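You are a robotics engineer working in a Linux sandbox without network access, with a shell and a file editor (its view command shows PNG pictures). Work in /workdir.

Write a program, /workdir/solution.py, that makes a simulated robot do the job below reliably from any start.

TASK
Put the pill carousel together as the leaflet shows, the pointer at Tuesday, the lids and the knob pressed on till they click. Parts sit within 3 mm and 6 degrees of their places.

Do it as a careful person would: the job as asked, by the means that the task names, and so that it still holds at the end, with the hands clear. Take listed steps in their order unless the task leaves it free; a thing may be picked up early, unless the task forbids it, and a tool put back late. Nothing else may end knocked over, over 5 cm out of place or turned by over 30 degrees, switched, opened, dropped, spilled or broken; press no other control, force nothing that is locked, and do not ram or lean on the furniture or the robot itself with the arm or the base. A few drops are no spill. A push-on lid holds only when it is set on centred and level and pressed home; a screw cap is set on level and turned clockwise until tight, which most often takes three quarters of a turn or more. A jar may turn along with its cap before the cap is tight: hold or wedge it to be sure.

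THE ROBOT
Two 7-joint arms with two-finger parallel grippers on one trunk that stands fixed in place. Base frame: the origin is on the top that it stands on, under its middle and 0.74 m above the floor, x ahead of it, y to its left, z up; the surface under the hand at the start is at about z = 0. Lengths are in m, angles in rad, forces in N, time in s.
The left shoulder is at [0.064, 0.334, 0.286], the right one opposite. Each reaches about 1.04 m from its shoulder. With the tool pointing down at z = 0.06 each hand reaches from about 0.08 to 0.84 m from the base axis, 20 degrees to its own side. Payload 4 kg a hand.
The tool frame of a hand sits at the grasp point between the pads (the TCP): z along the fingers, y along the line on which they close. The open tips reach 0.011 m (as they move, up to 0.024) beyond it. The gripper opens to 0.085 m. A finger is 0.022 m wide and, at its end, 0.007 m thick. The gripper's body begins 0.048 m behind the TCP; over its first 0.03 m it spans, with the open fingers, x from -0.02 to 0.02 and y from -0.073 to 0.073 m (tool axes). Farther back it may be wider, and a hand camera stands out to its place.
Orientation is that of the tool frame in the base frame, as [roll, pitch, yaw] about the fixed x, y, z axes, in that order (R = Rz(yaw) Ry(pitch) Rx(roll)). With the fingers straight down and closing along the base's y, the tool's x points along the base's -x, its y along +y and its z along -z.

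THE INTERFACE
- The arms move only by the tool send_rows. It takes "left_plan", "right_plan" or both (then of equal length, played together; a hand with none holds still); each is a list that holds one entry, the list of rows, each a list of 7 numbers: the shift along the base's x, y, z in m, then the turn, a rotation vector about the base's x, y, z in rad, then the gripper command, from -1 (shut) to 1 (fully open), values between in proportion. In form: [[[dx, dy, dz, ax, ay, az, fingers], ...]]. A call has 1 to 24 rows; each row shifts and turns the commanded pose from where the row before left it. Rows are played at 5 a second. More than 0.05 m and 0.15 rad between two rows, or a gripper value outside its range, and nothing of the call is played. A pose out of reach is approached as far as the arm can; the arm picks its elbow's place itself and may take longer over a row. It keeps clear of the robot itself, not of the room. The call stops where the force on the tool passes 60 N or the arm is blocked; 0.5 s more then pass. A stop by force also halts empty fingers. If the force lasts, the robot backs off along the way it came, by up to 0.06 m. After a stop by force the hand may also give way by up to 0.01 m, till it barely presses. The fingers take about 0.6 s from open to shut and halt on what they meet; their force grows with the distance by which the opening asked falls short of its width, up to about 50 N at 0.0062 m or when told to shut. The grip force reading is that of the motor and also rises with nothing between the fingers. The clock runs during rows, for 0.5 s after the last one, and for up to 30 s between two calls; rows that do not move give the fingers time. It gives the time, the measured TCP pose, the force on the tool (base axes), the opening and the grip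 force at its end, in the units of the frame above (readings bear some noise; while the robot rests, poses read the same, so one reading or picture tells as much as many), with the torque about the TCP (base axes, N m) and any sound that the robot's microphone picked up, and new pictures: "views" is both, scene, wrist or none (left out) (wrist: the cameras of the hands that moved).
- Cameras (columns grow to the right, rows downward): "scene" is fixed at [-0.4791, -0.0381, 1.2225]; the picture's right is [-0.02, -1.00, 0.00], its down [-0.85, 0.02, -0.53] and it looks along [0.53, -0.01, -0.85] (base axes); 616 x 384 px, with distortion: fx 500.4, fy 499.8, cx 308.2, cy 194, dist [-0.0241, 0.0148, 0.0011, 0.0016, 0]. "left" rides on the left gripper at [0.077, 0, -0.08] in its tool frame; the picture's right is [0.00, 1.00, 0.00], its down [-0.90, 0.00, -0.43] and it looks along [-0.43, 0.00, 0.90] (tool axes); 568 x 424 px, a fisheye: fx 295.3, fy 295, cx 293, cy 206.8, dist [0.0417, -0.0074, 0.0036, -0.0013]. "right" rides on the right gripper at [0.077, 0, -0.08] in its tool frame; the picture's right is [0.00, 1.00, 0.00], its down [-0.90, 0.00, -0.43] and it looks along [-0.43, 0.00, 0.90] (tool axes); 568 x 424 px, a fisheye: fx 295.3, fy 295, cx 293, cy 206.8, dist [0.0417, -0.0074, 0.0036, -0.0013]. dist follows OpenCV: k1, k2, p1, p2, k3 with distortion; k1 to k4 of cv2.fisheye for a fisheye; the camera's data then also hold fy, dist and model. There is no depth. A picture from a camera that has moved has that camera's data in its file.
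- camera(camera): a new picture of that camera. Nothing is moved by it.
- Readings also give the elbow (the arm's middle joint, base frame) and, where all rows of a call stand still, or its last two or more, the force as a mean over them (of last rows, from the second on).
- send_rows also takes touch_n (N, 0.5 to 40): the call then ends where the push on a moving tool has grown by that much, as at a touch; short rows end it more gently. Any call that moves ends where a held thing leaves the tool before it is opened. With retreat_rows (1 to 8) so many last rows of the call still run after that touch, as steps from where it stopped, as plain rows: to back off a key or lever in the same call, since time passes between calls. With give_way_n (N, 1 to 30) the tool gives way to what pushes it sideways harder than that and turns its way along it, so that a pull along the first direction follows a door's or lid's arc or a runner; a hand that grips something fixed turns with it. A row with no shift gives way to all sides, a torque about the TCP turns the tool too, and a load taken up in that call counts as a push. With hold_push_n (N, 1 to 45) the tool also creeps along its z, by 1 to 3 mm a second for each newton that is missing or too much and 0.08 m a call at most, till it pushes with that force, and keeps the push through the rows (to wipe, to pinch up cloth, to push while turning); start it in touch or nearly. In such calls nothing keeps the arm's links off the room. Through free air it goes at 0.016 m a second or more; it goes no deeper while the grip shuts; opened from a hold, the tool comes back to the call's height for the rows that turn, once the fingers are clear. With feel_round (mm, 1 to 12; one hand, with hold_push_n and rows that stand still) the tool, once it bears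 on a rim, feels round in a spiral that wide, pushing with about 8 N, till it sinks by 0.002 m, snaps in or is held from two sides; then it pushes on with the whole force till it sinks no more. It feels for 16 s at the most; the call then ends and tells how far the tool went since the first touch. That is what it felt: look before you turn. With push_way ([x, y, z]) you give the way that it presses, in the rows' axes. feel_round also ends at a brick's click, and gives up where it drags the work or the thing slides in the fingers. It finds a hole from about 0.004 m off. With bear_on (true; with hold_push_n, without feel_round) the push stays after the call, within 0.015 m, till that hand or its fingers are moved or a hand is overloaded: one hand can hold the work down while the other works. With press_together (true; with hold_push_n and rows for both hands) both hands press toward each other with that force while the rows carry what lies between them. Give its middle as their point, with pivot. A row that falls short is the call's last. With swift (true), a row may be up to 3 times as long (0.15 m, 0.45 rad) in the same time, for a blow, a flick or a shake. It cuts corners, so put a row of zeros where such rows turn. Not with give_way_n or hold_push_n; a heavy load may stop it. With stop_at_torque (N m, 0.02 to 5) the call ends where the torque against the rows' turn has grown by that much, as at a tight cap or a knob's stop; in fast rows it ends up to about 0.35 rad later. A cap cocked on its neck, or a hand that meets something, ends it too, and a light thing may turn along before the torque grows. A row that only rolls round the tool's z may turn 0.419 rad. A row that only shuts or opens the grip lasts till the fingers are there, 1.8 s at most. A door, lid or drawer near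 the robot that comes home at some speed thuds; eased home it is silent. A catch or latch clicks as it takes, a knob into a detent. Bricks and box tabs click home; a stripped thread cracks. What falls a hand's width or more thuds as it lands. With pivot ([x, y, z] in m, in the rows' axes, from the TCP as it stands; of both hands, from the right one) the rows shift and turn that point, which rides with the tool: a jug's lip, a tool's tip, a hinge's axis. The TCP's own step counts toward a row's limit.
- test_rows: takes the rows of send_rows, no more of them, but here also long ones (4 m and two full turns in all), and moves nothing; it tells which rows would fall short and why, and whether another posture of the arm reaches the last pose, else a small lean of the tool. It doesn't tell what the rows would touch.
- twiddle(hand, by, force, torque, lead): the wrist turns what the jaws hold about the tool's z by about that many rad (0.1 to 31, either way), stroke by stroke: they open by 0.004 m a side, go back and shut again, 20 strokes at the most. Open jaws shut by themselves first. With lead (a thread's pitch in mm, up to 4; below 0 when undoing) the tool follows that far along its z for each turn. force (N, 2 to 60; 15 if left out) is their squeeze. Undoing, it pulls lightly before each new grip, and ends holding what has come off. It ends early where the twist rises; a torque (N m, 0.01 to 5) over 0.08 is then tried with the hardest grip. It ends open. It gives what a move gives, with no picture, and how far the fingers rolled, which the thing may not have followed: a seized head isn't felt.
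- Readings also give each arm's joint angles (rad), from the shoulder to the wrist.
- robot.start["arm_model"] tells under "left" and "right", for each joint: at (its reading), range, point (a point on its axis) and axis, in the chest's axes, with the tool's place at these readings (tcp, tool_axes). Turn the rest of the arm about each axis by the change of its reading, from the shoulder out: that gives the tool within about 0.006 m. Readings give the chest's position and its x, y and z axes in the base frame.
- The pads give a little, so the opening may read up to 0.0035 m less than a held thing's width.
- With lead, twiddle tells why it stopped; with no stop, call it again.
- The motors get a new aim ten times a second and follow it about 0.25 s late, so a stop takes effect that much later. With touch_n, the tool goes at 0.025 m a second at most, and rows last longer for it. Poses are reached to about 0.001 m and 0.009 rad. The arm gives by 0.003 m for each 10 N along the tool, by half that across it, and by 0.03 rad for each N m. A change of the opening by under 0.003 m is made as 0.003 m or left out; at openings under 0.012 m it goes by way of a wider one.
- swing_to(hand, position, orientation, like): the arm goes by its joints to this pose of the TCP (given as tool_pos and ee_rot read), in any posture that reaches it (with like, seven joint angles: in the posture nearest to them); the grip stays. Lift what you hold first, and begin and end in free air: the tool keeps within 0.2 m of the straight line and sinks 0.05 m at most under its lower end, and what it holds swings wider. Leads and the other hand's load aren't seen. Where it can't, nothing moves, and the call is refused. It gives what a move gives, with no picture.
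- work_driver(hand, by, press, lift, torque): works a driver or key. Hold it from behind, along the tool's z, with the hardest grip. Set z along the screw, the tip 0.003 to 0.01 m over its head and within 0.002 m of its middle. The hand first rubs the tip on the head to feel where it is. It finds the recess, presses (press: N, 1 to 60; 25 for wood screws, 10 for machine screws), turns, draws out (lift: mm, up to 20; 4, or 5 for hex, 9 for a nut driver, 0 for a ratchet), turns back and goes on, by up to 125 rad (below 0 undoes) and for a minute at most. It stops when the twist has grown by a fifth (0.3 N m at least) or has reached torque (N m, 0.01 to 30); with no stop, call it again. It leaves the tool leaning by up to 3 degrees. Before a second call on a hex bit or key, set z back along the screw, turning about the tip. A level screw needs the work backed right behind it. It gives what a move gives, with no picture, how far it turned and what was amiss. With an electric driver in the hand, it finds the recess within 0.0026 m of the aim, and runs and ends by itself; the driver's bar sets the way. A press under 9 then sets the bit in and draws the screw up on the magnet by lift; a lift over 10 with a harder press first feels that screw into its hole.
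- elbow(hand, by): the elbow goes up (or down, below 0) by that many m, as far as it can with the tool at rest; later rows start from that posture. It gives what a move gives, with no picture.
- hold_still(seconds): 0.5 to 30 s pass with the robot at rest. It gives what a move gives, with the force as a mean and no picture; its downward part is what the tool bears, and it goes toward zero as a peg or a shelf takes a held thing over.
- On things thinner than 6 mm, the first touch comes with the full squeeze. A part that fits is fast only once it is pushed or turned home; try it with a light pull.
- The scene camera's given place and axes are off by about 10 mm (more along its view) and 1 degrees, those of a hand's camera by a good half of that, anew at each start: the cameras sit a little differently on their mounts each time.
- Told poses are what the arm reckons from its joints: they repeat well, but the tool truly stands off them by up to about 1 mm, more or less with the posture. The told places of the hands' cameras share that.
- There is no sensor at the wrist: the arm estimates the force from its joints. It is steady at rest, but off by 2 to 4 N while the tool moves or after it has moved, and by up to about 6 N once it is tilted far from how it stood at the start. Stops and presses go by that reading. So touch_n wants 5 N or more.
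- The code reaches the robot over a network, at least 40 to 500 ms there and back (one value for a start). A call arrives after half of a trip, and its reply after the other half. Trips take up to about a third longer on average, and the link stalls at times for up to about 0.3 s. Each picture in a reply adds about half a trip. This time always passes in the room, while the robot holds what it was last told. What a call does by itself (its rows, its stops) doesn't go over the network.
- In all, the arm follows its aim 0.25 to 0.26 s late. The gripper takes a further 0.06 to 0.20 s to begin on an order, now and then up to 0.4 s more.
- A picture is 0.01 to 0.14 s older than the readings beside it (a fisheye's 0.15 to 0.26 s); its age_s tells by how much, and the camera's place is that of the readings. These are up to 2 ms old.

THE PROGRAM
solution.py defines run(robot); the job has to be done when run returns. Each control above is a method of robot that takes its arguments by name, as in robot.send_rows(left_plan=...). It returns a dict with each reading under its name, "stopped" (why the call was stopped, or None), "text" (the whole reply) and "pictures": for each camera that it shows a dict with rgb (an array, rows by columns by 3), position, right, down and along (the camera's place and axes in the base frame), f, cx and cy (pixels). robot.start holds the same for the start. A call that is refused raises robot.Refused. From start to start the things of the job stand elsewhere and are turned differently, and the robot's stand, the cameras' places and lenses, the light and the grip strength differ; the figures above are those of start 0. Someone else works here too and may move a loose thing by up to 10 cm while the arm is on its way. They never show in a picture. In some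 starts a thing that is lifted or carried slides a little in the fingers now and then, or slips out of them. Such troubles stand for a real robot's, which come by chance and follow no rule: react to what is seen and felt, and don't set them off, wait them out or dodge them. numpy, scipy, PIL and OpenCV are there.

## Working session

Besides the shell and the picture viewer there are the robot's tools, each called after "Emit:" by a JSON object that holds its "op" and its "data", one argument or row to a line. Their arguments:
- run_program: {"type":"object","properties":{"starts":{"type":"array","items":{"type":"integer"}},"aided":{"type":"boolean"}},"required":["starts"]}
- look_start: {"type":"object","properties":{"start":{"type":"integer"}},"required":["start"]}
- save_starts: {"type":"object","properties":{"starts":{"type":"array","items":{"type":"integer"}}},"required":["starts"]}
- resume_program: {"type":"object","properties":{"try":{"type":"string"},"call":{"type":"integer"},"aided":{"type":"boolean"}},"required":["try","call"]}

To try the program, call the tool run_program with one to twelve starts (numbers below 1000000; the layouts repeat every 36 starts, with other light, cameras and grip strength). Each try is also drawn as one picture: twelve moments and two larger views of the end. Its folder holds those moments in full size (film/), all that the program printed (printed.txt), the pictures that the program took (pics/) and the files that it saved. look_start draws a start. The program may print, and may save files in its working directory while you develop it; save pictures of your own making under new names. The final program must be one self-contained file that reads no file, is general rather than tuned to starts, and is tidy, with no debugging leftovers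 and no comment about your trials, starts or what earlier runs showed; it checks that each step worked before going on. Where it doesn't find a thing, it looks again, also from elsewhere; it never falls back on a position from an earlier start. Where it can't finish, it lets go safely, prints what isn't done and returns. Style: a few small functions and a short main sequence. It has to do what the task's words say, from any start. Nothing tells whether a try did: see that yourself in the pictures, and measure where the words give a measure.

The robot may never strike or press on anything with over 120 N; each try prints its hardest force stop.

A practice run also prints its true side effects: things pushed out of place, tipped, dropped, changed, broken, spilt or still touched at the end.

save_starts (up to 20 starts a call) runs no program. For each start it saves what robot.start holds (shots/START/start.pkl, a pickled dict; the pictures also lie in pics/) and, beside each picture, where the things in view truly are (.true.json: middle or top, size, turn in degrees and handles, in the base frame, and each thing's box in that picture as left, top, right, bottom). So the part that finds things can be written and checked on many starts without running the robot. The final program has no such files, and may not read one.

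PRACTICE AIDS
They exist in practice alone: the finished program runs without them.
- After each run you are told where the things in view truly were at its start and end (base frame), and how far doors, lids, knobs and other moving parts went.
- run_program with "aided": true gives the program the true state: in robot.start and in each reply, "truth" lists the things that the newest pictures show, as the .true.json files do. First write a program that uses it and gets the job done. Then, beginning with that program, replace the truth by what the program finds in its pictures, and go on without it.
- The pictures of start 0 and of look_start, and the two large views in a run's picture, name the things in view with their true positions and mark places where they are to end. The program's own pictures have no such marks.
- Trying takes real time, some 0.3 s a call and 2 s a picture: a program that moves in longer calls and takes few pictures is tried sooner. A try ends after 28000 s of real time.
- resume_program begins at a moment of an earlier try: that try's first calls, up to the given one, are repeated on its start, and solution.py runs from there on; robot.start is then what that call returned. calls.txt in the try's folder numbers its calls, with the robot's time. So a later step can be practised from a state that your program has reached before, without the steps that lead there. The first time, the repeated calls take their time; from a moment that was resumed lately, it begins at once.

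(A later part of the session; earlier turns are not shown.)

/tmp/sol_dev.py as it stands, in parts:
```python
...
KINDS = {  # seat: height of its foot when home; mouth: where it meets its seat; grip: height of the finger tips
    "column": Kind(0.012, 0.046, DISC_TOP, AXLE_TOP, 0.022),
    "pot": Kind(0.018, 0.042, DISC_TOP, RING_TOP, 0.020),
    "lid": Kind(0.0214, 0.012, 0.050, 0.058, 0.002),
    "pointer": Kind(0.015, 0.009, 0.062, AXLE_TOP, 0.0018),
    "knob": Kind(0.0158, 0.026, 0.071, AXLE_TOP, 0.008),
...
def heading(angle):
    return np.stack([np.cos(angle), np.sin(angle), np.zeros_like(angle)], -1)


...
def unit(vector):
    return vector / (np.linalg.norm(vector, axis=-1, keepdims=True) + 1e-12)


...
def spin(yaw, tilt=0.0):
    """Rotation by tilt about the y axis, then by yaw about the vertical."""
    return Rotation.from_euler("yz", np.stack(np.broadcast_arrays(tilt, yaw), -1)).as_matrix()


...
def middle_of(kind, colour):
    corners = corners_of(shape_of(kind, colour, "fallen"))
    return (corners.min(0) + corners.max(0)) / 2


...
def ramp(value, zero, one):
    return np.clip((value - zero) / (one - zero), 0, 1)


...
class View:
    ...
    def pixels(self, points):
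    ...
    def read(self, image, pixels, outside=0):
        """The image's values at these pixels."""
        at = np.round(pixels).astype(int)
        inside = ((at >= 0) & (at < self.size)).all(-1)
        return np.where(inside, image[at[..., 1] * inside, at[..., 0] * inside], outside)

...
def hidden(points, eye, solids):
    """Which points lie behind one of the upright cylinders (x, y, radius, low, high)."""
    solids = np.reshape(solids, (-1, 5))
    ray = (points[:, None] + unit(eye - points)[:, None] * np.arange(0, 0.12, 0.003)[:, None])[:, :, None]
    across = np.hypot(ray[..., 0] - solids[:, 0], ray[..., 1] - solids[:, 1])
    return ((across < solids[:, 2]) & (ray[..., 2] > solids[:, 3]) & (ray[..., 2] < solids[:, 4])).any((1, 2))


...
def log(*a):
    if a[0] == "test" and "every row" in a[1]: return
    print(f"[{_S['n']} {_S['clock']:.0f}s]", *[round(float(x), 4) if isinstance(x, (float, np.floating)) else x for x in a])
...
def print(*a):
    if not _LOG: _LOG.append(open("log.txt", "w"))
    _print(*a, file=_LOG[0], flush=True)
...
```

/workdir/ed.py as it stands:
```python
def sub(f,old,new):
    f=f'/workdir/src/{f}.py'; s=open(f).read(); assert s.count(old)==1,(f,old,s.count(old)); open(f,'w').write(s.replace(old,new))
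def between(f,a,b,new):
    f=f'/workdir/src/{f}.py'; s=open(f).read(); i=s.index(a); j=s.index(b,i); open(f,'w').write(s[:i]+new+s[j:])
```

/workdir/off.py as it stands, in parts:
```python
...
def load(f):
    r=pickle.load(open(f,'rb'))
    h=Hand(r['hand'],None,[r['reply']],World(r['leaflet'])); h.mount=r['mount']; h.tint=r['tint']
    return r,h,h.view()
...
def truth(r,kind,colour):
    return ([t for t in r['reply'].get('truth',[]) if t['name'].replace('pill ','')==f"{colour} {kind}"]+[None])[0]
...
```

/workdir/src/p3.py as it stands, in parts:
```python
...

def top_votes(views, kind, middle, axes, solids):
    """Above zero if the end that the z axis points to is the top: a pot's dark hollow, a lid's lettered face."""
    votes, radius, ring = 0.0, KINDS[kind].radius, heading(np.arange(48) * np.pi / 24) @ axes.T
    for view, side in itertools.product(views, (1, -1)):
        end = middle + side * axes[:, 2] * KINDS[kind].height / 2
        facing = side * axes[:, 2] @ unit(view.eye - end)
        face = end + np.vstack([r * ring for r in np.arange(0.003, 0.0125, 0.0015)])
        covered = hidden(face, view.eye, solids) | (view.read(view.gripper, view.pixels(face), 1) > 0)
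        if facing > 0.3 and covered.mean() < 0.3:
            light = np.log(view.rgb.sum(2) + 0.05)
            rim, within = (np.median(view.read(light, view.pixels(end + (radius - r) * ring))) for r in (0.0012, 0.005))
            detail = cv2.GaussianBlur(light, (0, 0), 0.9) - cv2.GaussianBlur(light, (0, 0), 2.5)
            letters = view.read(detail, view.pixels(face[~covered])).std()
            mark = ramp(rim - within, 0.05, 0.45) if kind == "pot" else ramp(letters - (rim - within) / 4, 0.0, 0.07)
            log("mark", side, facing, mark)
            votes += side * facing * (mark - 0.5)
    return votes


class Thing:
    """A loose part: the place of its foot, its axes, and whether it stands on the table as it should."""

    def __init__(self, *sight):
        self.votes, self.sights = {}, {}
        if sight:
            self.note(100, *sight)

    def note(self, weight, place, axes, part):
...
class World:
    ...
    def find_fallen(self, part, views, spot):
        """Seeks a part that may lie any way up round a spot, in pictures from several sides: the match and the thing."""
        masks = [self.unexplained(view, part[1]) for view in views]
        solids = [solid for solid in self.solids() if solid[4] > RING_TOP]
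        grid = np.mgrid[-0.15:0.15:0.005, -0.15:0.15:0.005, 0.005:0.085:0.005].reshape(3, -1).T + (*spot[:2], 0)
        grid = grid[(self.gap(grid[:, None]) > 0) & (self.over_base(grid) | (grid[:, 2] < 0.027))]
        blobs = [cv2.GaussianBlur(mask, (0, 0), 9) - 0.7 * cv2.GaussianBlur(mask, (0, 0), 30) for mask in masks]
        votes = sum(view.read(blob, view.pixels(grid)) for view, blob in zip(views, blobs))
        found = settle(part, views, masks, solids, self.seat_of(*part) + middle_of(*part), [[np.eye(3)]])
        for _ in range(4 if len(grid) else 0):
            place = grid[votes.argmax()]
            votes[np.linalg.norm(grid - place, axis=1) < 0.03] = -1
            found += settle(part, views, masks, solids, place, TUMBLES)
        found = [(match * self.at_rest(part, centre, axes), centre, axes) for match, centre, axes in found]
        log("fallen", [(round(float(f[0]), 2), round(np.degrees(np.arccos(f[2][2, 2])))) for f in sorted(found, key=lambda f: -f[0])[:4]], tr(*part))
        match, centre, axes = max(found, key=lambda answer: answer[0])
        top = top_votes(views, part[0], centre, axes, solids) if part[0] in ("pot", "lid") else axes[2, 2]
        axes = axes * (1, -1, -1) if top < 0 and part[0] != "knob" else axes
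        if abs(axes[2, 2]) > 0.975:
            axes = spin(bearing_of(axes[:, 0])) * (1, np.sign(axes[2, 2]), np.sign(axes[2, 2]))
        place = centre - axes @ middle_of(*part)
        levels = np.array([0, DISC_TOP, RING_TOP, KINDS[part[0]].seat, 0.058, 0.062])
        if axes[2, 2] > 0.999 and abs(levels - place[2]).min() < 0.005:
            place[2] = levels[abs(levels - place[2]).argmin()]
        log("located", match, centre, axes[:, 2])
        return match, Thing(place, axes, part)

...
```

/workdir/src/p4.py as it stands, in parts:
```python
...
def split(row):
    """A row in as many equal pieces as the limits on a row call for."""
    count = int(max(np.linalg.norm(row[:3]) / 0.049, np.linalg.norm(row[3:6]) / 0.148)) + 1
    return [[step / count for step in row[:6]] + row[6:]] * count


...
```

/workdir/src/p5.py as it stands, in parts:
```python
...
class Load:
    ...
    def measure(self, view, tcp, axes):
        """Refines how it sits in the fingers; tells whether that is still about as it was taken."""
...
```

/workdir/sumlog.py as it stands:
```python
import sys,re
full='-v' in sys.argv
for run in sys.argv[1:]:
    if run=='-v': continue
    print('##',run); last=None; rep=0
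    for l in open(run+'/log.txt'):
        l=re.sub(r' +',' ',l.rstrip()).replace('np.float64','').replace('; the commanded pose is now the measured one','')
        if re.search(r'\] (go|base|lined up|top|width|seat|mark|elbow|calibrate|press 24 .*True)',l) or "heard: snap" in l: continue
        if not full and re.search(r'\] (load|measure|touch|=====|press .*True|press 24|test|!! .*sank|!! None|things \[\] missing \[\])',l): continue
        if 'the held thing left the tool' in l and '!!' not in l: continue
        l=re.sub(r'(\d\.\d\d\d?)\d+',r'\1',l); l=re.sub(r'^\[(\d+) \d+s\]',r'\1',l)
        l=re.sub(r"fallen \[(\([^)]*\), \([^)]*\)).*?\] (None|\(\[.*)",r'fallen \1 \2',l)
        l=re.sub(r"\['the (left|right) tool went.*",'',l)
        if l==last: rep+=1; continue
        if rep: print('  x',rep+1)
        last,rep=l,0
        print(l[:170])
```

```bash
cd /workdir && python3 sumlog.py runs/017_start2[023567] | grep -v "^[0-9]* risen" | cut -c1-190; grep -h "risen" runs/017*/log.txt | sed 's/  */ /g' | sort -k6 -n | head -4
```

```text
## runs/017_start20
0 twist 0.15
121 !! stopped in row 2 (left hand): the held thing left the tool []
121 off [ 0.443 0.111 -0.2 ]
135 fallen (0.5, 172), (0.49, 8) ([0.33, 0.11, 0.03], [0.01, 0.05], 30.0, 0)
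135 located 0.496 [0.332 0.11 0.036] [ 0. -0. 1.]
pink lid: it has slipped in the fingers
360 fallen (0.89, 1), (0.89, 179) None
360 located 0.885 [ 0.242 -0.030 0.005] [0. 0. 1.]
472 pointer [-0.000 0.000 -0.119] 0.808 [0.45, 0.45, 0.46, 0.81, 0.81] ([0.28, 0.14, 0.06], [0.06, 0.07], -17.0, 0) ([0.28, 0.16, 0.04], [0.0, 0.08], -9.0, 0)
481 turned 0.012 [ -3.251 -0.033 5.827 -6400.44 -3. ] [-2.7 1.4 6.1]
486 pointer [ 0.000 0.000 -0.116] 0.829 [0.49, 0.5, 0.51, 0.83, 0.83] ([0.28, 0.14, 0.06], [0.06, 0.07], -17.0, 4) ([0.28, 0.16, 0.04], [0.0, 0.08], -9.0, 0)
494 turned 0.01 [ -4. 1.09 5.027 -6405.14 0. ] [ 0. -0.4 1.9]
499 pointer [0.000 0.000 6.084] 0.838 [0.47, 0.47, 0.49, 0.84, 0.84] ([0.28, 0.14, 0.06], [0.05, 0.07], -22.0, 5) ([0.28, 0.16, 0.04], [0.0, 0.08], -9.0, 0)
508 turned 0.00 [ -5.632 0.355 5.027 -6482.197 -2. ] [-1.8 -2.3 6.7]
513 pointer [-0.000 0.000 6.00 ] 0.760 [0.51, 0.51, 0.51, 0.74, 0.76] ([0.27, 0.15, 0.06], [0.05, 0.07], -27.0, 5) ([0.28, 0.16, 0.04], [0.0, 0.08], -9.0, 0)
522 turned 0.02 [ 0.065 -0.674 1.127 -6278.570 1. ] [-2.5 -4.1 5.5]
527 pointer [-0.000 0.000 0.032] 0.76 [0.4, 0.43, 0.73, 0.74, 0.76] ([0.28, 0.14, 0.06], [0.05, 0.07], -9.0, 5) ([0.28, 0.16, 0.04], [0.0, 0.08], -9.0, 0)
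557 pointer [-0.000 0.001 0.026] 0.836 [0.42, 0.46, 0.82, 0.82, 0.84] ([0.28, 0.14, 0.06], [0.06, 0.07], -9.0, 1) ([0.28, 0.16, 0.04], [0.0, 0.08], -9.0, 0)
## runs/017_start22
0 twist 0.07
419 pointer [ 0.000 0.000 -0.059] 0.789 [0.44, 0.48, 0.56, 0.78, 0.79] ([0.28, -0.07, 0.06], [0.06, 0.07], -93.0, 0) ([0.3, -0.08, 0.04], [0.0, 0.08], -90.0, 0)
427 turned 0.012 [ -0.10 1.94 6.127 -66.978 -3. ] [-0.2 -0.5 4. ]
432 pointer [ 0.000 -0. -0.07 ] 0.720 [0.44, 0.46, 0.47, 0.7, 0.72] ([0.28, -0.07, 0.06], [0.06, 0.07], -96.0, 0) ([0.3, -0.08, 0.04], [0.0, 0.08], -90.0, 0)
442 turned 0.02 [ -0.048 -0.073 -0.072 -6276.163 3. ] [-1.1 2. 0.4]
447 pointer [0.000 0.000 6.275] 0.87 [0.46, 0.46, 0.86, 0.86, 0.88] ([0.28, -0.08, 0.06], [0.06, 0.07], -90.0, 0) ([0.3, -0.08, 0.04], [0.0, 0.08], -90.0, 0)
474 pointer [ 0.00 -0.000 6.276] 0.835 [0.36, 0.4, 0.82, 0.83, 0.84] ([0.28, -0.08, 0.06], [0.06, 0.07], -90.0, 0) ([0.3, -0.08, 0.04], [0.0, 0.08], -90.0, 0)
## runs/017_start23
0 twist -0.4
49 things [('grey', 'column', [-0.01, -0.36], (0.3))] missing []
176 !! stopped in row 10 (left hand): the held thing left the tool ['head pan, tilt: [0.10, 1.07]']
176 off [77.618 98.900 -0.4 ]
191 fallen (0.84, 91), (0.84, 91) ([0.29, 0.30, 0.01], [-0.00, 0.04], 25.0, 90)
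191 located 0.84 [0.292 0.301 0.018] [ 0.419 -0.907 0.016]
220 fallen (0.68, 4), (0.67, 176) ([0.41, -0.06, 0.02], [0.0, 0.04], 104.0, 0)
220 located 0.681 [ 0.419 -0.061 0.020] [0. 0. 1.]
271 !! stopped in row 4 (right hand): the held thing left the tool ['head pan, tilt: [0.10, 1.07]']
271 off [ 46.239 -66.239 0.796]
287 fallen (0.89, 1), (0.89, 179) ([0.22, -0.09, 0.00], [0.0, 0.01], 147.0, 0)
287 located 0.886 [ 0.229 -0.098 0.005] [0. 0. 1.]
491 pointer [0.000 0.000 0.394] 0.760 [0.48, 0.49, 0.5, 0.75, 0.76] ([0.19, 0.03, 0.06], [0.06, 0.07], 23.0, 3) ([0.19, 0.05, 0.04], [0.0, 0.08], 0.0, 0)
500 turned 0.011 [ 12.372 2.084 4.927 -5882.611 -2.000] [-0.3 -0.2 5.7]
505 pointer [0.000 0.000 0.59 ] 0.804 [0.49, 0.49, 0.49, 0.8, 0.8] ([0.19, 0.03, 0.06], [0.05, 0.07], 36.0, 4) ([0.19, 0.05, 0.04], [0.0, 0.08], 0.0, 0)
515 turned 0.024 [ 0.150 -0.332 0.327 -6285.029 -5. ] [ 1.1 -1.8 2.9]
520 pointer [-0.000 0.000 0.001] 0.715 [0.48, 0.48, 0.5, 0.71, 0.72] ([0.18, 0.03, 0.06], [0.05, 0.07], -1.0, 4) ([0.19, 0.05, 0.04], [0.0, 0.08], 0.0, 0)
549 pointer [-0.000 0.000 -0.020] 0.784 [0.39, 0.4, 0.76, 0.77, 0.78] ([0.18, 0.03, 0.06], [0.06, 0.07], -1.0, 1) ([0.19, 0.05, 0.04], [0.0, 0.08], 0.0, 0)
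## runs/017_start25
0 twist 0.07
grey column: it has slipped in the fingers
82 fallen (0.94, 0), (0.94, 180) ([0.12, -0.09, 0.02], [0.0, 0.04], -172.0, 0)
82 located 0.943 [ 0.122 -0.09 0.023] [ 0. -0. 1.]
629 !! stopped in row 4 (right hand): the held thing left the tool []
629 off [ 0.6 -0.8 0.60]
643 fallen (0.65, 171), (0.6, 168) ([0.41, -0.26, 0.00], [0.0, 0.00], 147.0, 180)
643 located 0.646 [ 0.411 -0.269 0.004] [ 0. -0. 1.]
666 pointer [-0.000 0.000 -0.056] 0.760 [0.47, 0.47, 0.66, 0.75, 0.76] ([0.33, -0.00, 0.06], [0.06, 0.07], -177.0, 180) ([0.33, 0.01, 0.04], [0.0, 0.08], 6.0, 0)
674 turned 0.00 [ -1.672 0.497 6.127 -6345.474 -8. ] [1.2 0.5 5.4]
679 pointer [-0.000 0.000 -0.137] 0.863 [0.48, 0.52, 0.85, 0.86, 0.86] ([0.33, -0.00, 0.06], [0.06, 0.07], 178.0, 180) ([0.33, 0.01, 0.04], [0.0, 0.08], 6.0, 0)
687 turned 0.02 [ -0.032 -0.594 1.527 -6287.078 -0. ] [-0.6 -1.9 7.3]
692 pointer [ 0.000 0.000 -0.045] 0.833 [0.48, 0.55, 0.81, 0.82, 0.83] ([0.33, -0.00, 0.06], [0.05, 0.07], -176.0, 175) ([0.33, 0.01, 0.04], [0.0, 0.08], 6.0, 0)
700 turned 0.011 [ -1.647 -0.00 5.427 -6329.397 2.000] [2. 0.3 3.9]
705 pointer [-0.000 0.000 -0.043] 0.822 [0.49, 0.5, 0.81, 0.81, 0.82] ([0.33, -0.00, 0.06], [0.05, 0.07], -176.0, 175) ([0.33, 0.01, 0.04], [0.0, 0.08], 6.0, 0)
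734 pointer [ 0.000 0.00 -0.066] 0.781 [0.38, 0.41, 0.77, 0.78, 0.78] ([0.33, -0.00, 0.06], [0.06, 0.07], -176.0, 179) ([0.33, 0.01, 0.04], [0.0, 0.08], 6.0, 0)
744 turned 0.02 [ -0.176 -0.146 -0.072 -6284.70 0. ] [-0.7 0.4 0. ]
749 pointer [ 0.000 0.001 -0.022] 0.758 [0.35, 0.39, 0.73, 0.74, 0.76] ([0.33, -0.00, 0.06], [0.06, 0.07], -174.0, 180) ([0.33, 0.01, 0.04], [0.0, 0.08], 6.0, 0)
## runs/017_start26
0 twist 0.07
77 !! stopped in row 14 (right hand): the held thing left the tool []
77 off [-0.460 0.13 0.311]
91 fallen (0.58, 5), (0.58, 175) ([0.32, 0.01, 0.04], [0.02, 0.07], 91.0, 0)
91 located 0.584 [0.328 0.014 0.048] [0. 0. 1.]
red pot: it has slipped in the fingers
178 fallen (0.59, 1), (0.59, 179) ([0.3, 0.20, 0.02], [0.0, 0.04], 165.0, 0)
178 located 0.594 [0.300 0.20 0.019] [0. 0. 1.]
323 !! stopped in row 4 (left hand): the held thing left the tool []
323 off [ 105.564 -181.136 11.618]
342 fallen (0.96, 1), (0.96, 179) ([0.34, -0.17, 0.00], [0.0, 0.01], -31.0, 0)
342 located 0.964 [ 0.347 -0.171 0.005] [0. 0. 1.]
504 pointer [ 0.000 0.000 -0.055] 0.525 [0.46, 0.49, 0.51, 0.52, 0.53] ([0.28, -0.01, 0.06], [0.06, 0.07], 90.0, 0) ([0.26, -0.01, 0.04], [0.0, 0.08], 93.0, 0)
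507 pointer [0.000 0.000 6.227] 0.546 [0.46, 0.49, 0.49, 0.52, 0.55] ([0.28, -0.01, 0.06], [0.06, 0.07], 90.0, 0) ([0.26, -0.01, 0.04], [0.0, 0.08], 93.0, 0)
510 pointer [-0.000 0.000 -0.062] 0.656 [0.42, 0.44, 0.64, 0.65, 0.66] ([0.28, -0.01, 0.06], [0.06, 0.07], 90.0, 0) ([0.26, -0.01, 0.04], [0.0, 0.08], 93.0, 0)
519 turned 0.024 [-0.272 -0.144 1.027 0.23 0. ] [-0.5 -0.6 3.4]
524 pointer [ 0.000 -0.000 0.025] 0.494 [0.42, 0.47, 0.47, 0.49, 0.49] ([0.28, -0.00, 0.06], [0.06, 0.07], 94.0, 0) ([0.26, -0.01, 0.04], [0.0, 0.08], 93.0, 0)
529 pointer [-0.000 -0.000 0.000] 0.763 [0.52, 0.53, 0.74, 0.76, 0.76] ([0.28, -0.00, 0.06], [0.06, 0.07], 94.0, 0) ([0.26, -0.01, 0.04], [0.0, 0.08], 93.0, 0)
557 pointer [ 0.000 0.000 -0.005] 0.666 [0.51, 0.54, 0.65, 0.67, 0.67] ([0.28, -0.00, 0.06], [0.06, 0.07], 94.0, 0) ([0.26, -0.01, 0.04], [0.0, 0.08], 93.0, 0)
## runs/017_start27
0 twist -0.1
grey column: it is not where it was
414 pointer [ 0.000 -0.000 0.109] 0.75 [0.43, 0.43, 0.47, 0.74, 0.75] ([0.26, 0.01, 0.06], [0.06, 0.07], -93.0, 0) ([0.28, 0.01, 0.04], [0.0, 0.08], -100.0, 0)
422 turned 0.011 [ 0.249 -3.744 5.427 109.30 2. ] [-0.8 1.6 -0.2]
427 pointer [0.000 0. 0.176] 0.771 [0.41, 0.48, 0.5, 0.75, 0.77] ([0.26, 0.01, 0.06], [0.05, 0.07], -90.0, 5) ([0.28, 0.01, 0.04], [0.0, 0.08], -100.0, 0)
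437 turned 0.02 [-0.386 0.437 0.827 -2.121 -2. ] [-0.4 0.6 6.7]
442 pointer [0.000 0.000 0.038] 0.726 [0.48, 0.51, 0.51, 0.72, 0.73] ([0.26, 0.01, 0.06], [0.05, 0.07], -99.0, 5) ([0.28, 0.01, 0.04], [0.0, 0.08], -100.0, 0)
473 pointer [ 0.000 -0.000 0.009] 0.836 [0.42, 0.44, 0.8, 0.84, 0.84] ([0.26, 0.01, 0.06], [0.06, 0.07], -98.0, 1) ([0.28, 0.01, 0.04], [0.0, 0.08], -100.0, 0)
[364 537s] risen [-0.0042 -0.5702 -9.4527 -1.9938 2. ]
[308 502s] risen [-1.3298 -0.1684 -9.3527 -3.5844 -4.0001]
[419 631s] risen [-0.2784 0.6752 -9.3527 -2.1967 2. ]
[363 546s] risen [-0.5608 -1.5973 -9.2527 0.0031 -0. ]
```

```bash
cd /workdir && grep -h -B1 "slipped in the fingers" runs/017*/log.txt | sed 's/  */ /g' | cut -c1-200; python3 - <<'EOF'
import re,glob,numpy as np
for f in sorted(glob.glob('/workdir/runs/017*/log.txt')):
    o=[]
    for l in open(f):
        if '] load' in l:
            n=[float(x) for x in re.findall(r'-?\d+\.?\d*(?:e-?\d+)?',l.split('load')[1])]
            o.append(f"{n[3]:.1f}"+(f"/{n[10]-n[2]:.1f}" if len(n)>10 else ''))
    print(f[14:-8],*o)
EOF
grep -c "feel" runs/017*/log.txt; grep -n "pointer" runs/017_start25/log.txt | head -3 | cut -c1-100; ls runs/017_start25/view06*
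```

```text
[338 572s] load [ 0.389 0. 24.7001] [ 3.9893 -0.5863 0. ] -0.0 0.8824 None
pink lid: it has slipped in the fingers
--
[63 99s] load [-0.6772 0. 46.2968] [ 5.5055 -1.2478 0. ] -0.0 0.4627 [2.1, -0.2, 55.8, 1]
grey column: it has slipped in the fingers
--
[159 244s] load [ 0.5902 0. 43.5993] [ 4.9358 -1.3423 0. ] -0.0 0.4545 [0.4, 0.1, 46.7, 1]
red pot: it has slipped in the fingers
017_start20 -0.3/0.6 -0.0/0.2 -0.8/-0.1 -0.8/0.4 -0.1/0.1 0.4/0.4 -0.1/0.0 0.7/-0.3 0.7/0.3 1.2/-0.3 0.8/0.4 0.3/0.3 4.0 0.9 1.8/-0.0 0.7/0.4 0.0/0.5 -1.1
017_start21
017_start22 -0.9/-0.5 0.6/-0.1 0.6/-0.1 0.6/0.6 0.3/0.7 3.3/-0.8 1.0/0.3 0.3/0.5 1.0/0.3 1.1/-0.3 0.7/-0.4 1.1/0.0 2.6 1.5/0.3 -0.6/0.4 0.6/-0.0 0.5
017_start23 -0.9/-0.7 0.5/-0.2 -0.1/-0.1 0.2/0.4 0.0/-0.2 0.3/0.1 0.4/0.1 0.5/0.2 0.5/0.1 0.1/0.3 0.9/0.0 2.4/0.8 0.2 0.4/0.1 2.3/-0.0 0.2/0.2 -0.3
017_start24
017_start25 5.5/9.5 0.7/-0.2 0.0/0.6 -0.7/0.6 0.8/-0.0 -0.5/-0.1 0.9/-0.4 0.6/0.1 0.4/-0.2 1.4/-0.3 -0.1/-0.4 0.0/-0.3 0.0/-0.3 1.0 0.5/-0.2 0.4/0.4 0.9/-0.1 0.5
017_start26 1.2/-0.5 -0.6/0.0 1.0/2.9 0.8/-0.5 4.9/3.1 0.9/0.2 1.1/0.2 1.5/0.6 0.5/0.5 -0.3/-0.0 0.3/0.6 0.2/-0.4 0.7/0.2 -1.0 0.1/-0.5 2.8/0.0 0.7/0.3 1.1
017_start27 3.1/-0.7 1.8/-0.6 2.3/-0.5 0.2/-0.5 0.3/-0.3 0.8/-0.2 2.2/-0.1 1.6/-0.5 -1.1/0.1 -0.2/-0.0 0.7/-0.1 0.9/-0.4 -0.3 1.1/0.7 0.8/0.2 -0.2/0.1 -0.7
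runs/017_start20/log.txt:0
runs/017_start21/log.txt:0
runs/017_start22/log.txt:0
runs/017_start23/log.txt:0
runs/017_start24/log.txt:0
runs/017_start25/log.txt:0
runs/017_start26/log.txt:0
runs/017_start27/log.txt:0
233:[424 622s] ===== pointer black
295:black pointer: the right hand did not get there: stopped in row 4 (right hand): the held thing l
315:[666 934s] pointer [-0.0003  0.0005 -0.0567] 0.7604 [0.47, 0.47, 0.66, 0.75, 0.76] ([0.333, -0.0
runs/017_start25/view0611r.pkl
runs/017_start25/view0625r.pkl
runs/017_start25/view0634r.pkl
runs/017_start25/view0637r.pkl
runs/017_start25/view0640r.pkl
runs/017_start25/view0643r.pkl
runs/017_start25/view0646r.pkl
runs/017_start25/view0653r.pkl
runs/017_start25/view0661r.pkl
runs/017_start25/view0666r.pkl
runs/017_start25/view0679r.pkl
runs/017_start25/view0692r.pkl
```

```bash
cd /workdir && cat > t48.py <<'EOF'
exec(open('off.py').read())
ims=[]
for f in ['runs/017_start25/view0625r.pkl','runs/017_start25/view0634r.pkl','runs/017_start25/view0646r.pkl','runs/017_start25/view0653r.pkl','runs/017_start25/view0661r.pkl','runs/017_start25/view0666r.pkl']:
    r,h,v=load(f); t=truth(r,'pointer','black'); print(f,t and (t['centre'],t['tilt']))
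    c=v.pixels(np.array(t['centre'] if t else [.33,0,.066])).astype(int); x0,y0=np.clip(c-70,0,v.size-140)
    im=np.clip(v.picture['rgb'][y0:y0+140,x0:x0+140].astype(float)**.7*255**.3,0,255).astype(np.uint8)
    ims.append(cv2.resize(im[...,::-1],None,fx=3,fy=3,interpolation=cv2.INTER_CUBIC))
cv2.imwrite('v/ptr.png',np.vstack([np.hstack(ims[:3]),np.hstack(ims[3:])]))
EOF
python3 t48.py
```

```text
runs/017_start25/view0625r.pkl ([0.432, -0.282, 0.005], 0)
runs/017_start25/view0634r.pkl ([0.413, -0.269, 0.005], 180)
runs/017_start25/view0646r.pkl ([0.413, -0.269, 0.005], 180)
runs/017_start25/view0653r.pkl ([0.345, -0.036, 0.1], 180)
runs/017_start25/view0661r.pkl ([0.333, -0.002, 0.067], 180)
runs/017_start25/view0666r.pkl ([0.333, -0.002, 0.067], 180)
```

View /workdir/v/ptr.png

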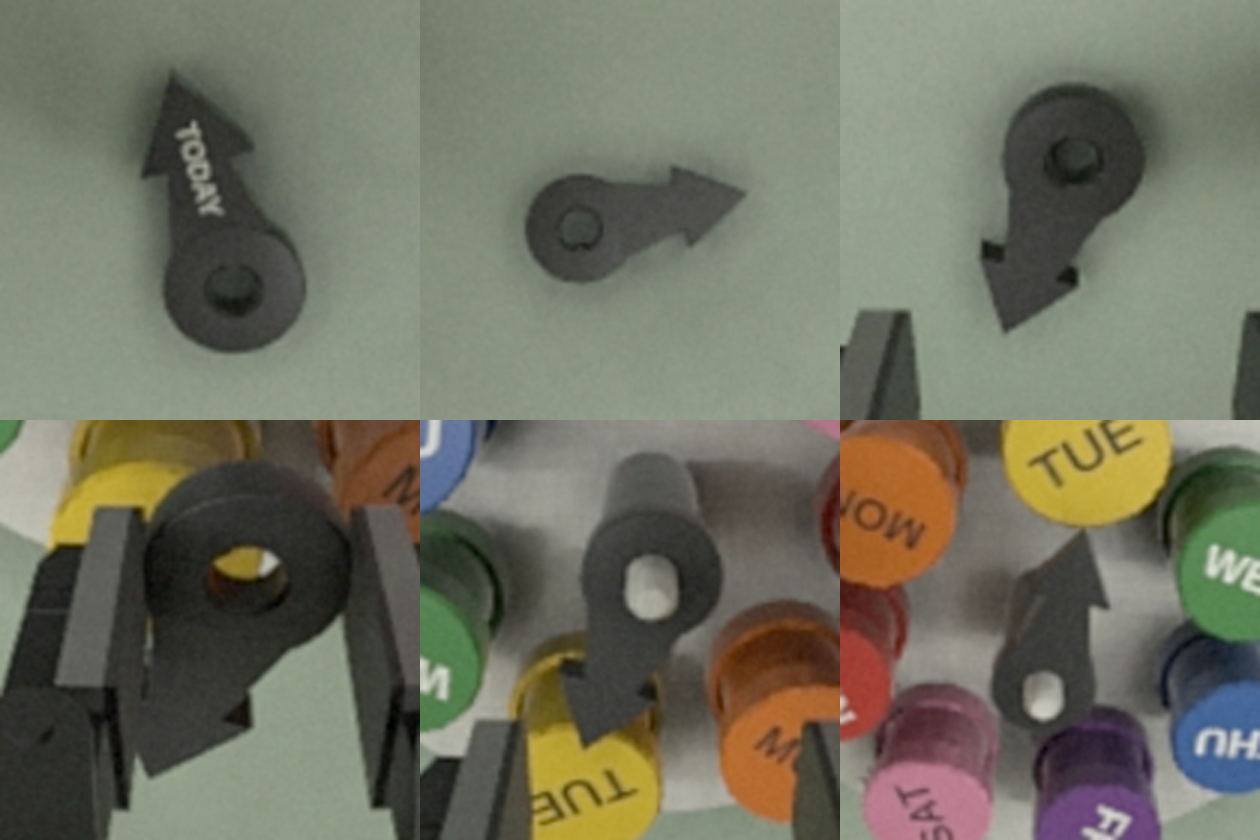

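```bash
cd /workdir && cat > t49.py <<'EOF'
exec(open('off.py').read())
ims=[];up=[];ly=[]
for run in sorted(glob.glob('runs/01[0-7]*')):
  for f in sorted(glob.glob(run+'/view*.pkl')):
    r=pickle.load(open(f,'rb')); t=truth(r,'column','grey')
    if not t or r['hand'] not in r['reply']['pictures']: continue
    eye=np.array(r['reply']['pictures'][r['hand']]['position'])
    if np.linalg.norm(eye-t['centre'])<.19 and not r.get('fitted'): (ims if t['tilt']>170 else up if t['tilt']<5 else ly).append(f)
print(len(ims),len(up),len(ly))
out=[]
for f in (ims*4)[:4]+up[::len(up)//4][:4]+(ly*4)[:4]:
    r,h,v=load(f); t=truth(r,'column','grey'); print(f,t['tilt'])
    c=v.pixels(np.array(t['centre'])).astype(int); x0,y0=np.clip(c-70,0,v.size-140)
    out.append(cv2.resize(v.picture['rgb'][y0:y0+140,x0:x0+140,::-1],None,fx=2.2,fy=2.2,interpolation=cv2.INTER_CUBIC))
cv2.imwrite('v/col.png',np.vstack([np.hstack(out[i:i+4]) for i in (0,4,8)]))
EOF
python3 t49.py
```

```text
2 110 4
runs/016_start17/view0127r.pkl 180
runs/016_start17/view0135r.pkl 180
runs/016_start17/view0127r.pkl 180
runs/016_start17/view0135r.pkl 180
runs/010_start0/view030r.pkl 0
runs/012_start4/view0082l.pkl 0
runs/016_start15/view0062l.pkl 0
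runs/017_start24/view0160l.pkl 0
runs/011_start20/view088l.pkl 90
runs/011_start20/view165l.pkl 90
runs/016_start17/view0069l.pkl 90
runs/016_start17/view0097l.pkl 90
```

View /workdir/v/col.png

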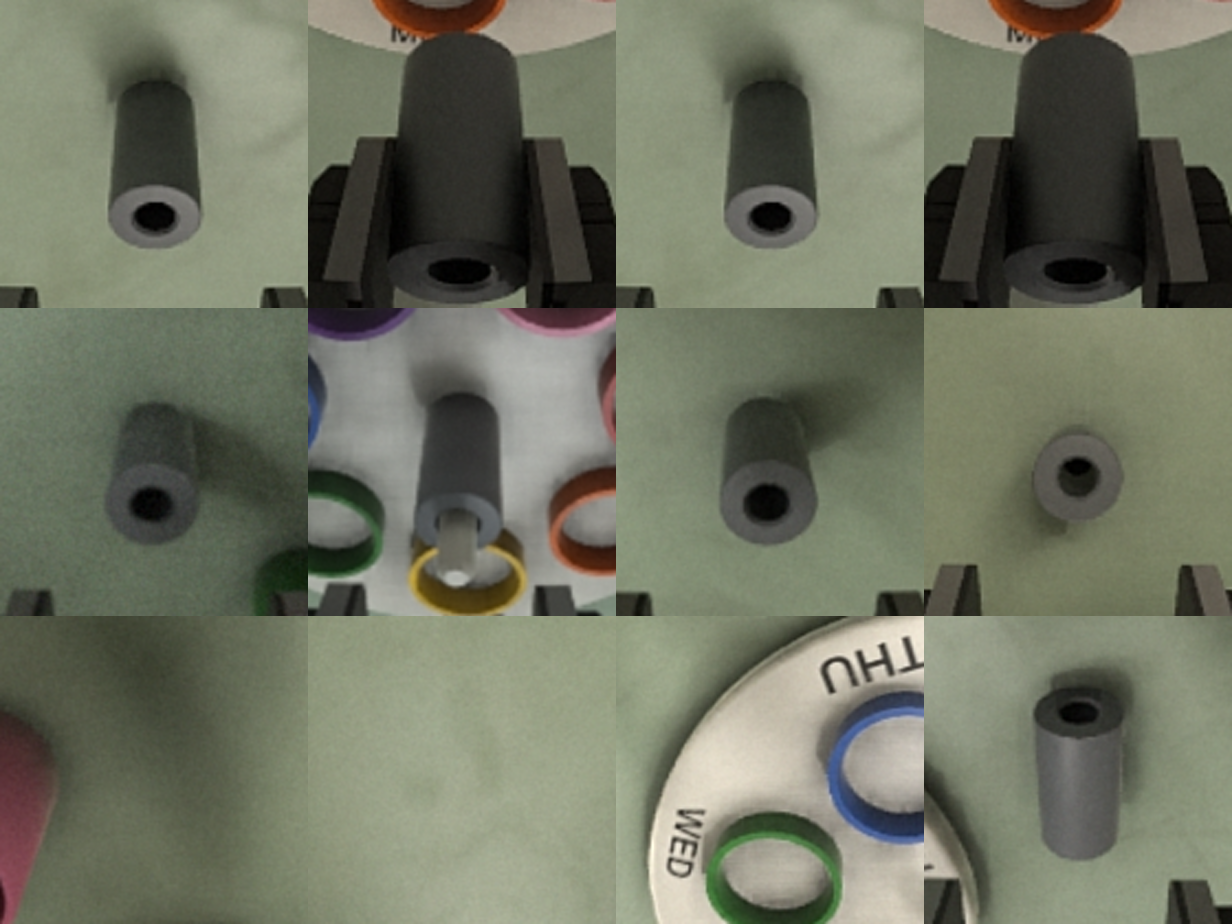

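```bash
cd /workdir && python3 - <<'EOF'
from ed import *
between('p3','def top_votes(','class Thing:','''def top_votes(views, kind, middle, axes, solids):
    """Above zero if the end that the z axis points to is the top: a pot's dark hollow, or the lettered face."""
    votes, radius, ring = 0.0, KINDS[kind].radius, heading(np.arange(48) * np.pi / 24) @ axes.T
    lettered = np.vstack([r * ring for r in np.arange(0.003, 0.0125, 0.0015)])
    if kind == "pointer":
        lettered = np.mgrid[0.001:0.018:0.0005, -0.003:0.003:0.0005, 0:1].reshape(3, -1).T @ axes.T
    for view, side in itertools.product(views, (1, -1)):
        end = middle + side * axes[:, 2] * KINDS[kind].height / 2
        facing, face = side * axes[:, 2] @ unit(view.eye - end), end + lettered
        covered = hidden(face, view.eye, solids) | (view.read(view.gripper, view.pixels(face), 1) > 0)
        if facing > 0.3 and covered.mean() < 0.3:
            light = np.log(view.rgb.sum(2) + 0.05)
            rim, within = (np.median(view.read(light, view.pixels(end + (radius - r) * ring))) for r in (0.0012, 0.005))
            detail = cv2.GaussianBlur(light, (0, 0), 0.9) - cv2.GaussianBlur(light, (0, 0), 2.5)
            letters = view.read(detail, view.pixels(face[~covered])).std()
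            mark = {"pot": ramp(rim - within, 0.05, 0.45), "lid": ramp(letters - (rim - within) / 4, 0.0, 0.07),
                    "pointer": ramp(letters, 0.02, 0.12)}[kind]
            log("mark", side, facing, mark, letters)
            votes += side * facing * (mark - 0.5)
    return votes


''')
sub('p3','''        top = top_votes(views, part[0], centre, axes, solids) if part[0] in ("pot", "lid") else axes[2, 2]
        axes = axes * (1, -1, -1) if top < 0 and part[0] != "knob" else axes
''','''        if part[0] != "knob" and (axes[2, 2] if part[0] == "column" else top_votes(views, part[0], centre, axes, solids)) < 0:
            axes = axes * (1, -1, -1)
''')
EOF
cat > t50.py <<'EOF'
exec(open('off.py').read())
res={0:[],180:[]}
for run in sorted(glob.glob('runs/01[1-7]*')):
  n=0
  for f in sorted(glob.glob(run+'/view*.pkl')):
    r=pickle.load(open(f,'rb')); t=truth(r,'pointer','black')
    if not t or r['hand'] not in r['reply']['pictures'] or r['load'] or t['foot_top_z'][0]>.003 or 5<t['tilt']<175: continue
    eye=np.array(r['reply']['pictures'][r['hand']]['position']); d=np.linalg.norm(eye-t['centre'])
    if d>.27: continue
    r,h,v=load(f); up=t['tilt']<90; yaw=np.radians(t['yaw']-90)+(0 if up else np.pi)
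    th=Thing(np.r_[t['centre'][:2],0]-.0163*heading(yaw),spin(yaw),('pointer','black'))
    if not th.measure(v,[]): continue
    L=[]; log=lambda *a:L.append(a); top_votes([v],'pointer',th.place+th.axes@middle_of('pointer','black'),th.axes,[]); log=lambda *a:None
    if L: res[0 if up else 180].append((round(float(L[0][4]),3),round(d,2)))
for k in res: print(k,sorted(res[k]))
EOF
python3 t50.py; ls runs/*/locate* | while read f; do python3 -c "
import pickle,sys;print('$f',pickle.load(open('$f','rb'))['part'])"; done | grep pointer
```

```text
0 [(0.063, np.float64(0.2)), (0.073, np.float64(0.19)), (0.08, np.float64(0.24)), (0.088, np.float64(0.19)), (0.09, np.float64(0.19)), (0.104, np.float64(0.19)), (0.109, np.float64(0.18)), (0.125, np.float64(0.21)), (0.135, np.float64(0.19)), (0.14, np.float64(0.18)), (0.148, np.float64(0.25)), (0.149, np.float64(0.18)), (0.154, np.float64(0.25)), (0.155, np.float64(0.25)), (0.158, np.float64(0.18)), (0.16, np.float64(0.19)), (0.162, np.float64(0.17)), (0.163, np.float64(0.25)), (0.167, np.float64(0.25)), (0.167, np.float64(0.25)), (0.169, np.float64(0.18)), (0.169, np.float64(0.25)), (0.169, np.float64(0.25)), (0.17, np.float64(0.19)), (0.172, np.float64(0.27)), (0.173, np.float64(0.24)), (0.174, np.float64(0.26)), (0.174, np.float64(0.26)), (0.175, np.float64(0.18)), (0.176, np.float64(0.22)), (0.176, np.float64(0.24)), (0.177, np.float64(0.25)), (0.182, np.float64(0.25)), (0.189, np.float64(0.22)), (0.19, np.float64(0.18)), (0.19, np.float64(0.19)), (0.192, np.float64(0.23)), (0.192, np.float64(0.24)), (0.193, np.float64(0.22)), (0.194, np.float64(0.22)), (0.195, np.float64(0.24)), (0.196, np.float64(0.24)), (0.196, np.float64(0.24)), (0.197, np.float64(0.19)), (0.197, np.float64(0.24)), (0.199, np.float64(0.2)), (0.201, np.float64(0.24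)), (0.204, np.float64(0.18)), (0.206, np.float64(0.18)), (0.206, np.float64(0.18)), (0.207, np.float64(0.18)), (0.207, np.float64(0.24)), (0.209, np.float64(0.18)), (0.209, np.float64(0.18)), (0.212, np.float64(0.18)), (0.212, np.float64(0.24)), (0.213, np.float64(0.18)), (0.213, np.float64(0.23)), (0.214, np.float64(0.18)), (0.215, np.float64(0.18)), (0.215, np.float64(0.18)), (0.216, np.float64(0.18)), (0.216, np.float64(0.18)), (0.216, np.float64(0.18)), (0.217, np.float64(0.18)), (0.221, np.float64(0.19)), (0.222, np.float64(0.21)), (0.225, np.float64(0.23)), (0.226, np.float64(0.21)), (0.228, np.float64(0.17)), (0.234, np.float64(0.19)), (0.235, np.float64(0.19)), (0.235, np.float64(0.19)), (0.237, np.float64(0.18)), (0.252, np.float64(0.22)), (0.253, np.float64(0.17)), (0.253, np.float64(0.26)), (0.261, np.float64(0.24)), (0.262, np.float64(0.18)), (0.265, np.float64(0.19)), (0.281, np.float64(0.18)), (0.294, np.float64(0.21))]
180 [(0.013, np.float64(0.24)), (0.014, np.float64(0.24)), (0.015, np.float64(0.24)), (0.017, np.float64(0.24)), (0.018, np.float64(0.19)), (0.019, np.float64(0.19)), (0.022, np.float64(0.24)), (0.023, np.float64(0.25)), (0.028, np.float64(0.24)), (0.028, np.float64(0.25))]
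runs/013_start6/locate0899.pkl ('pointer', 'black')
runs/017_start25/locate0643.pkl ('pointer', 'black')
```

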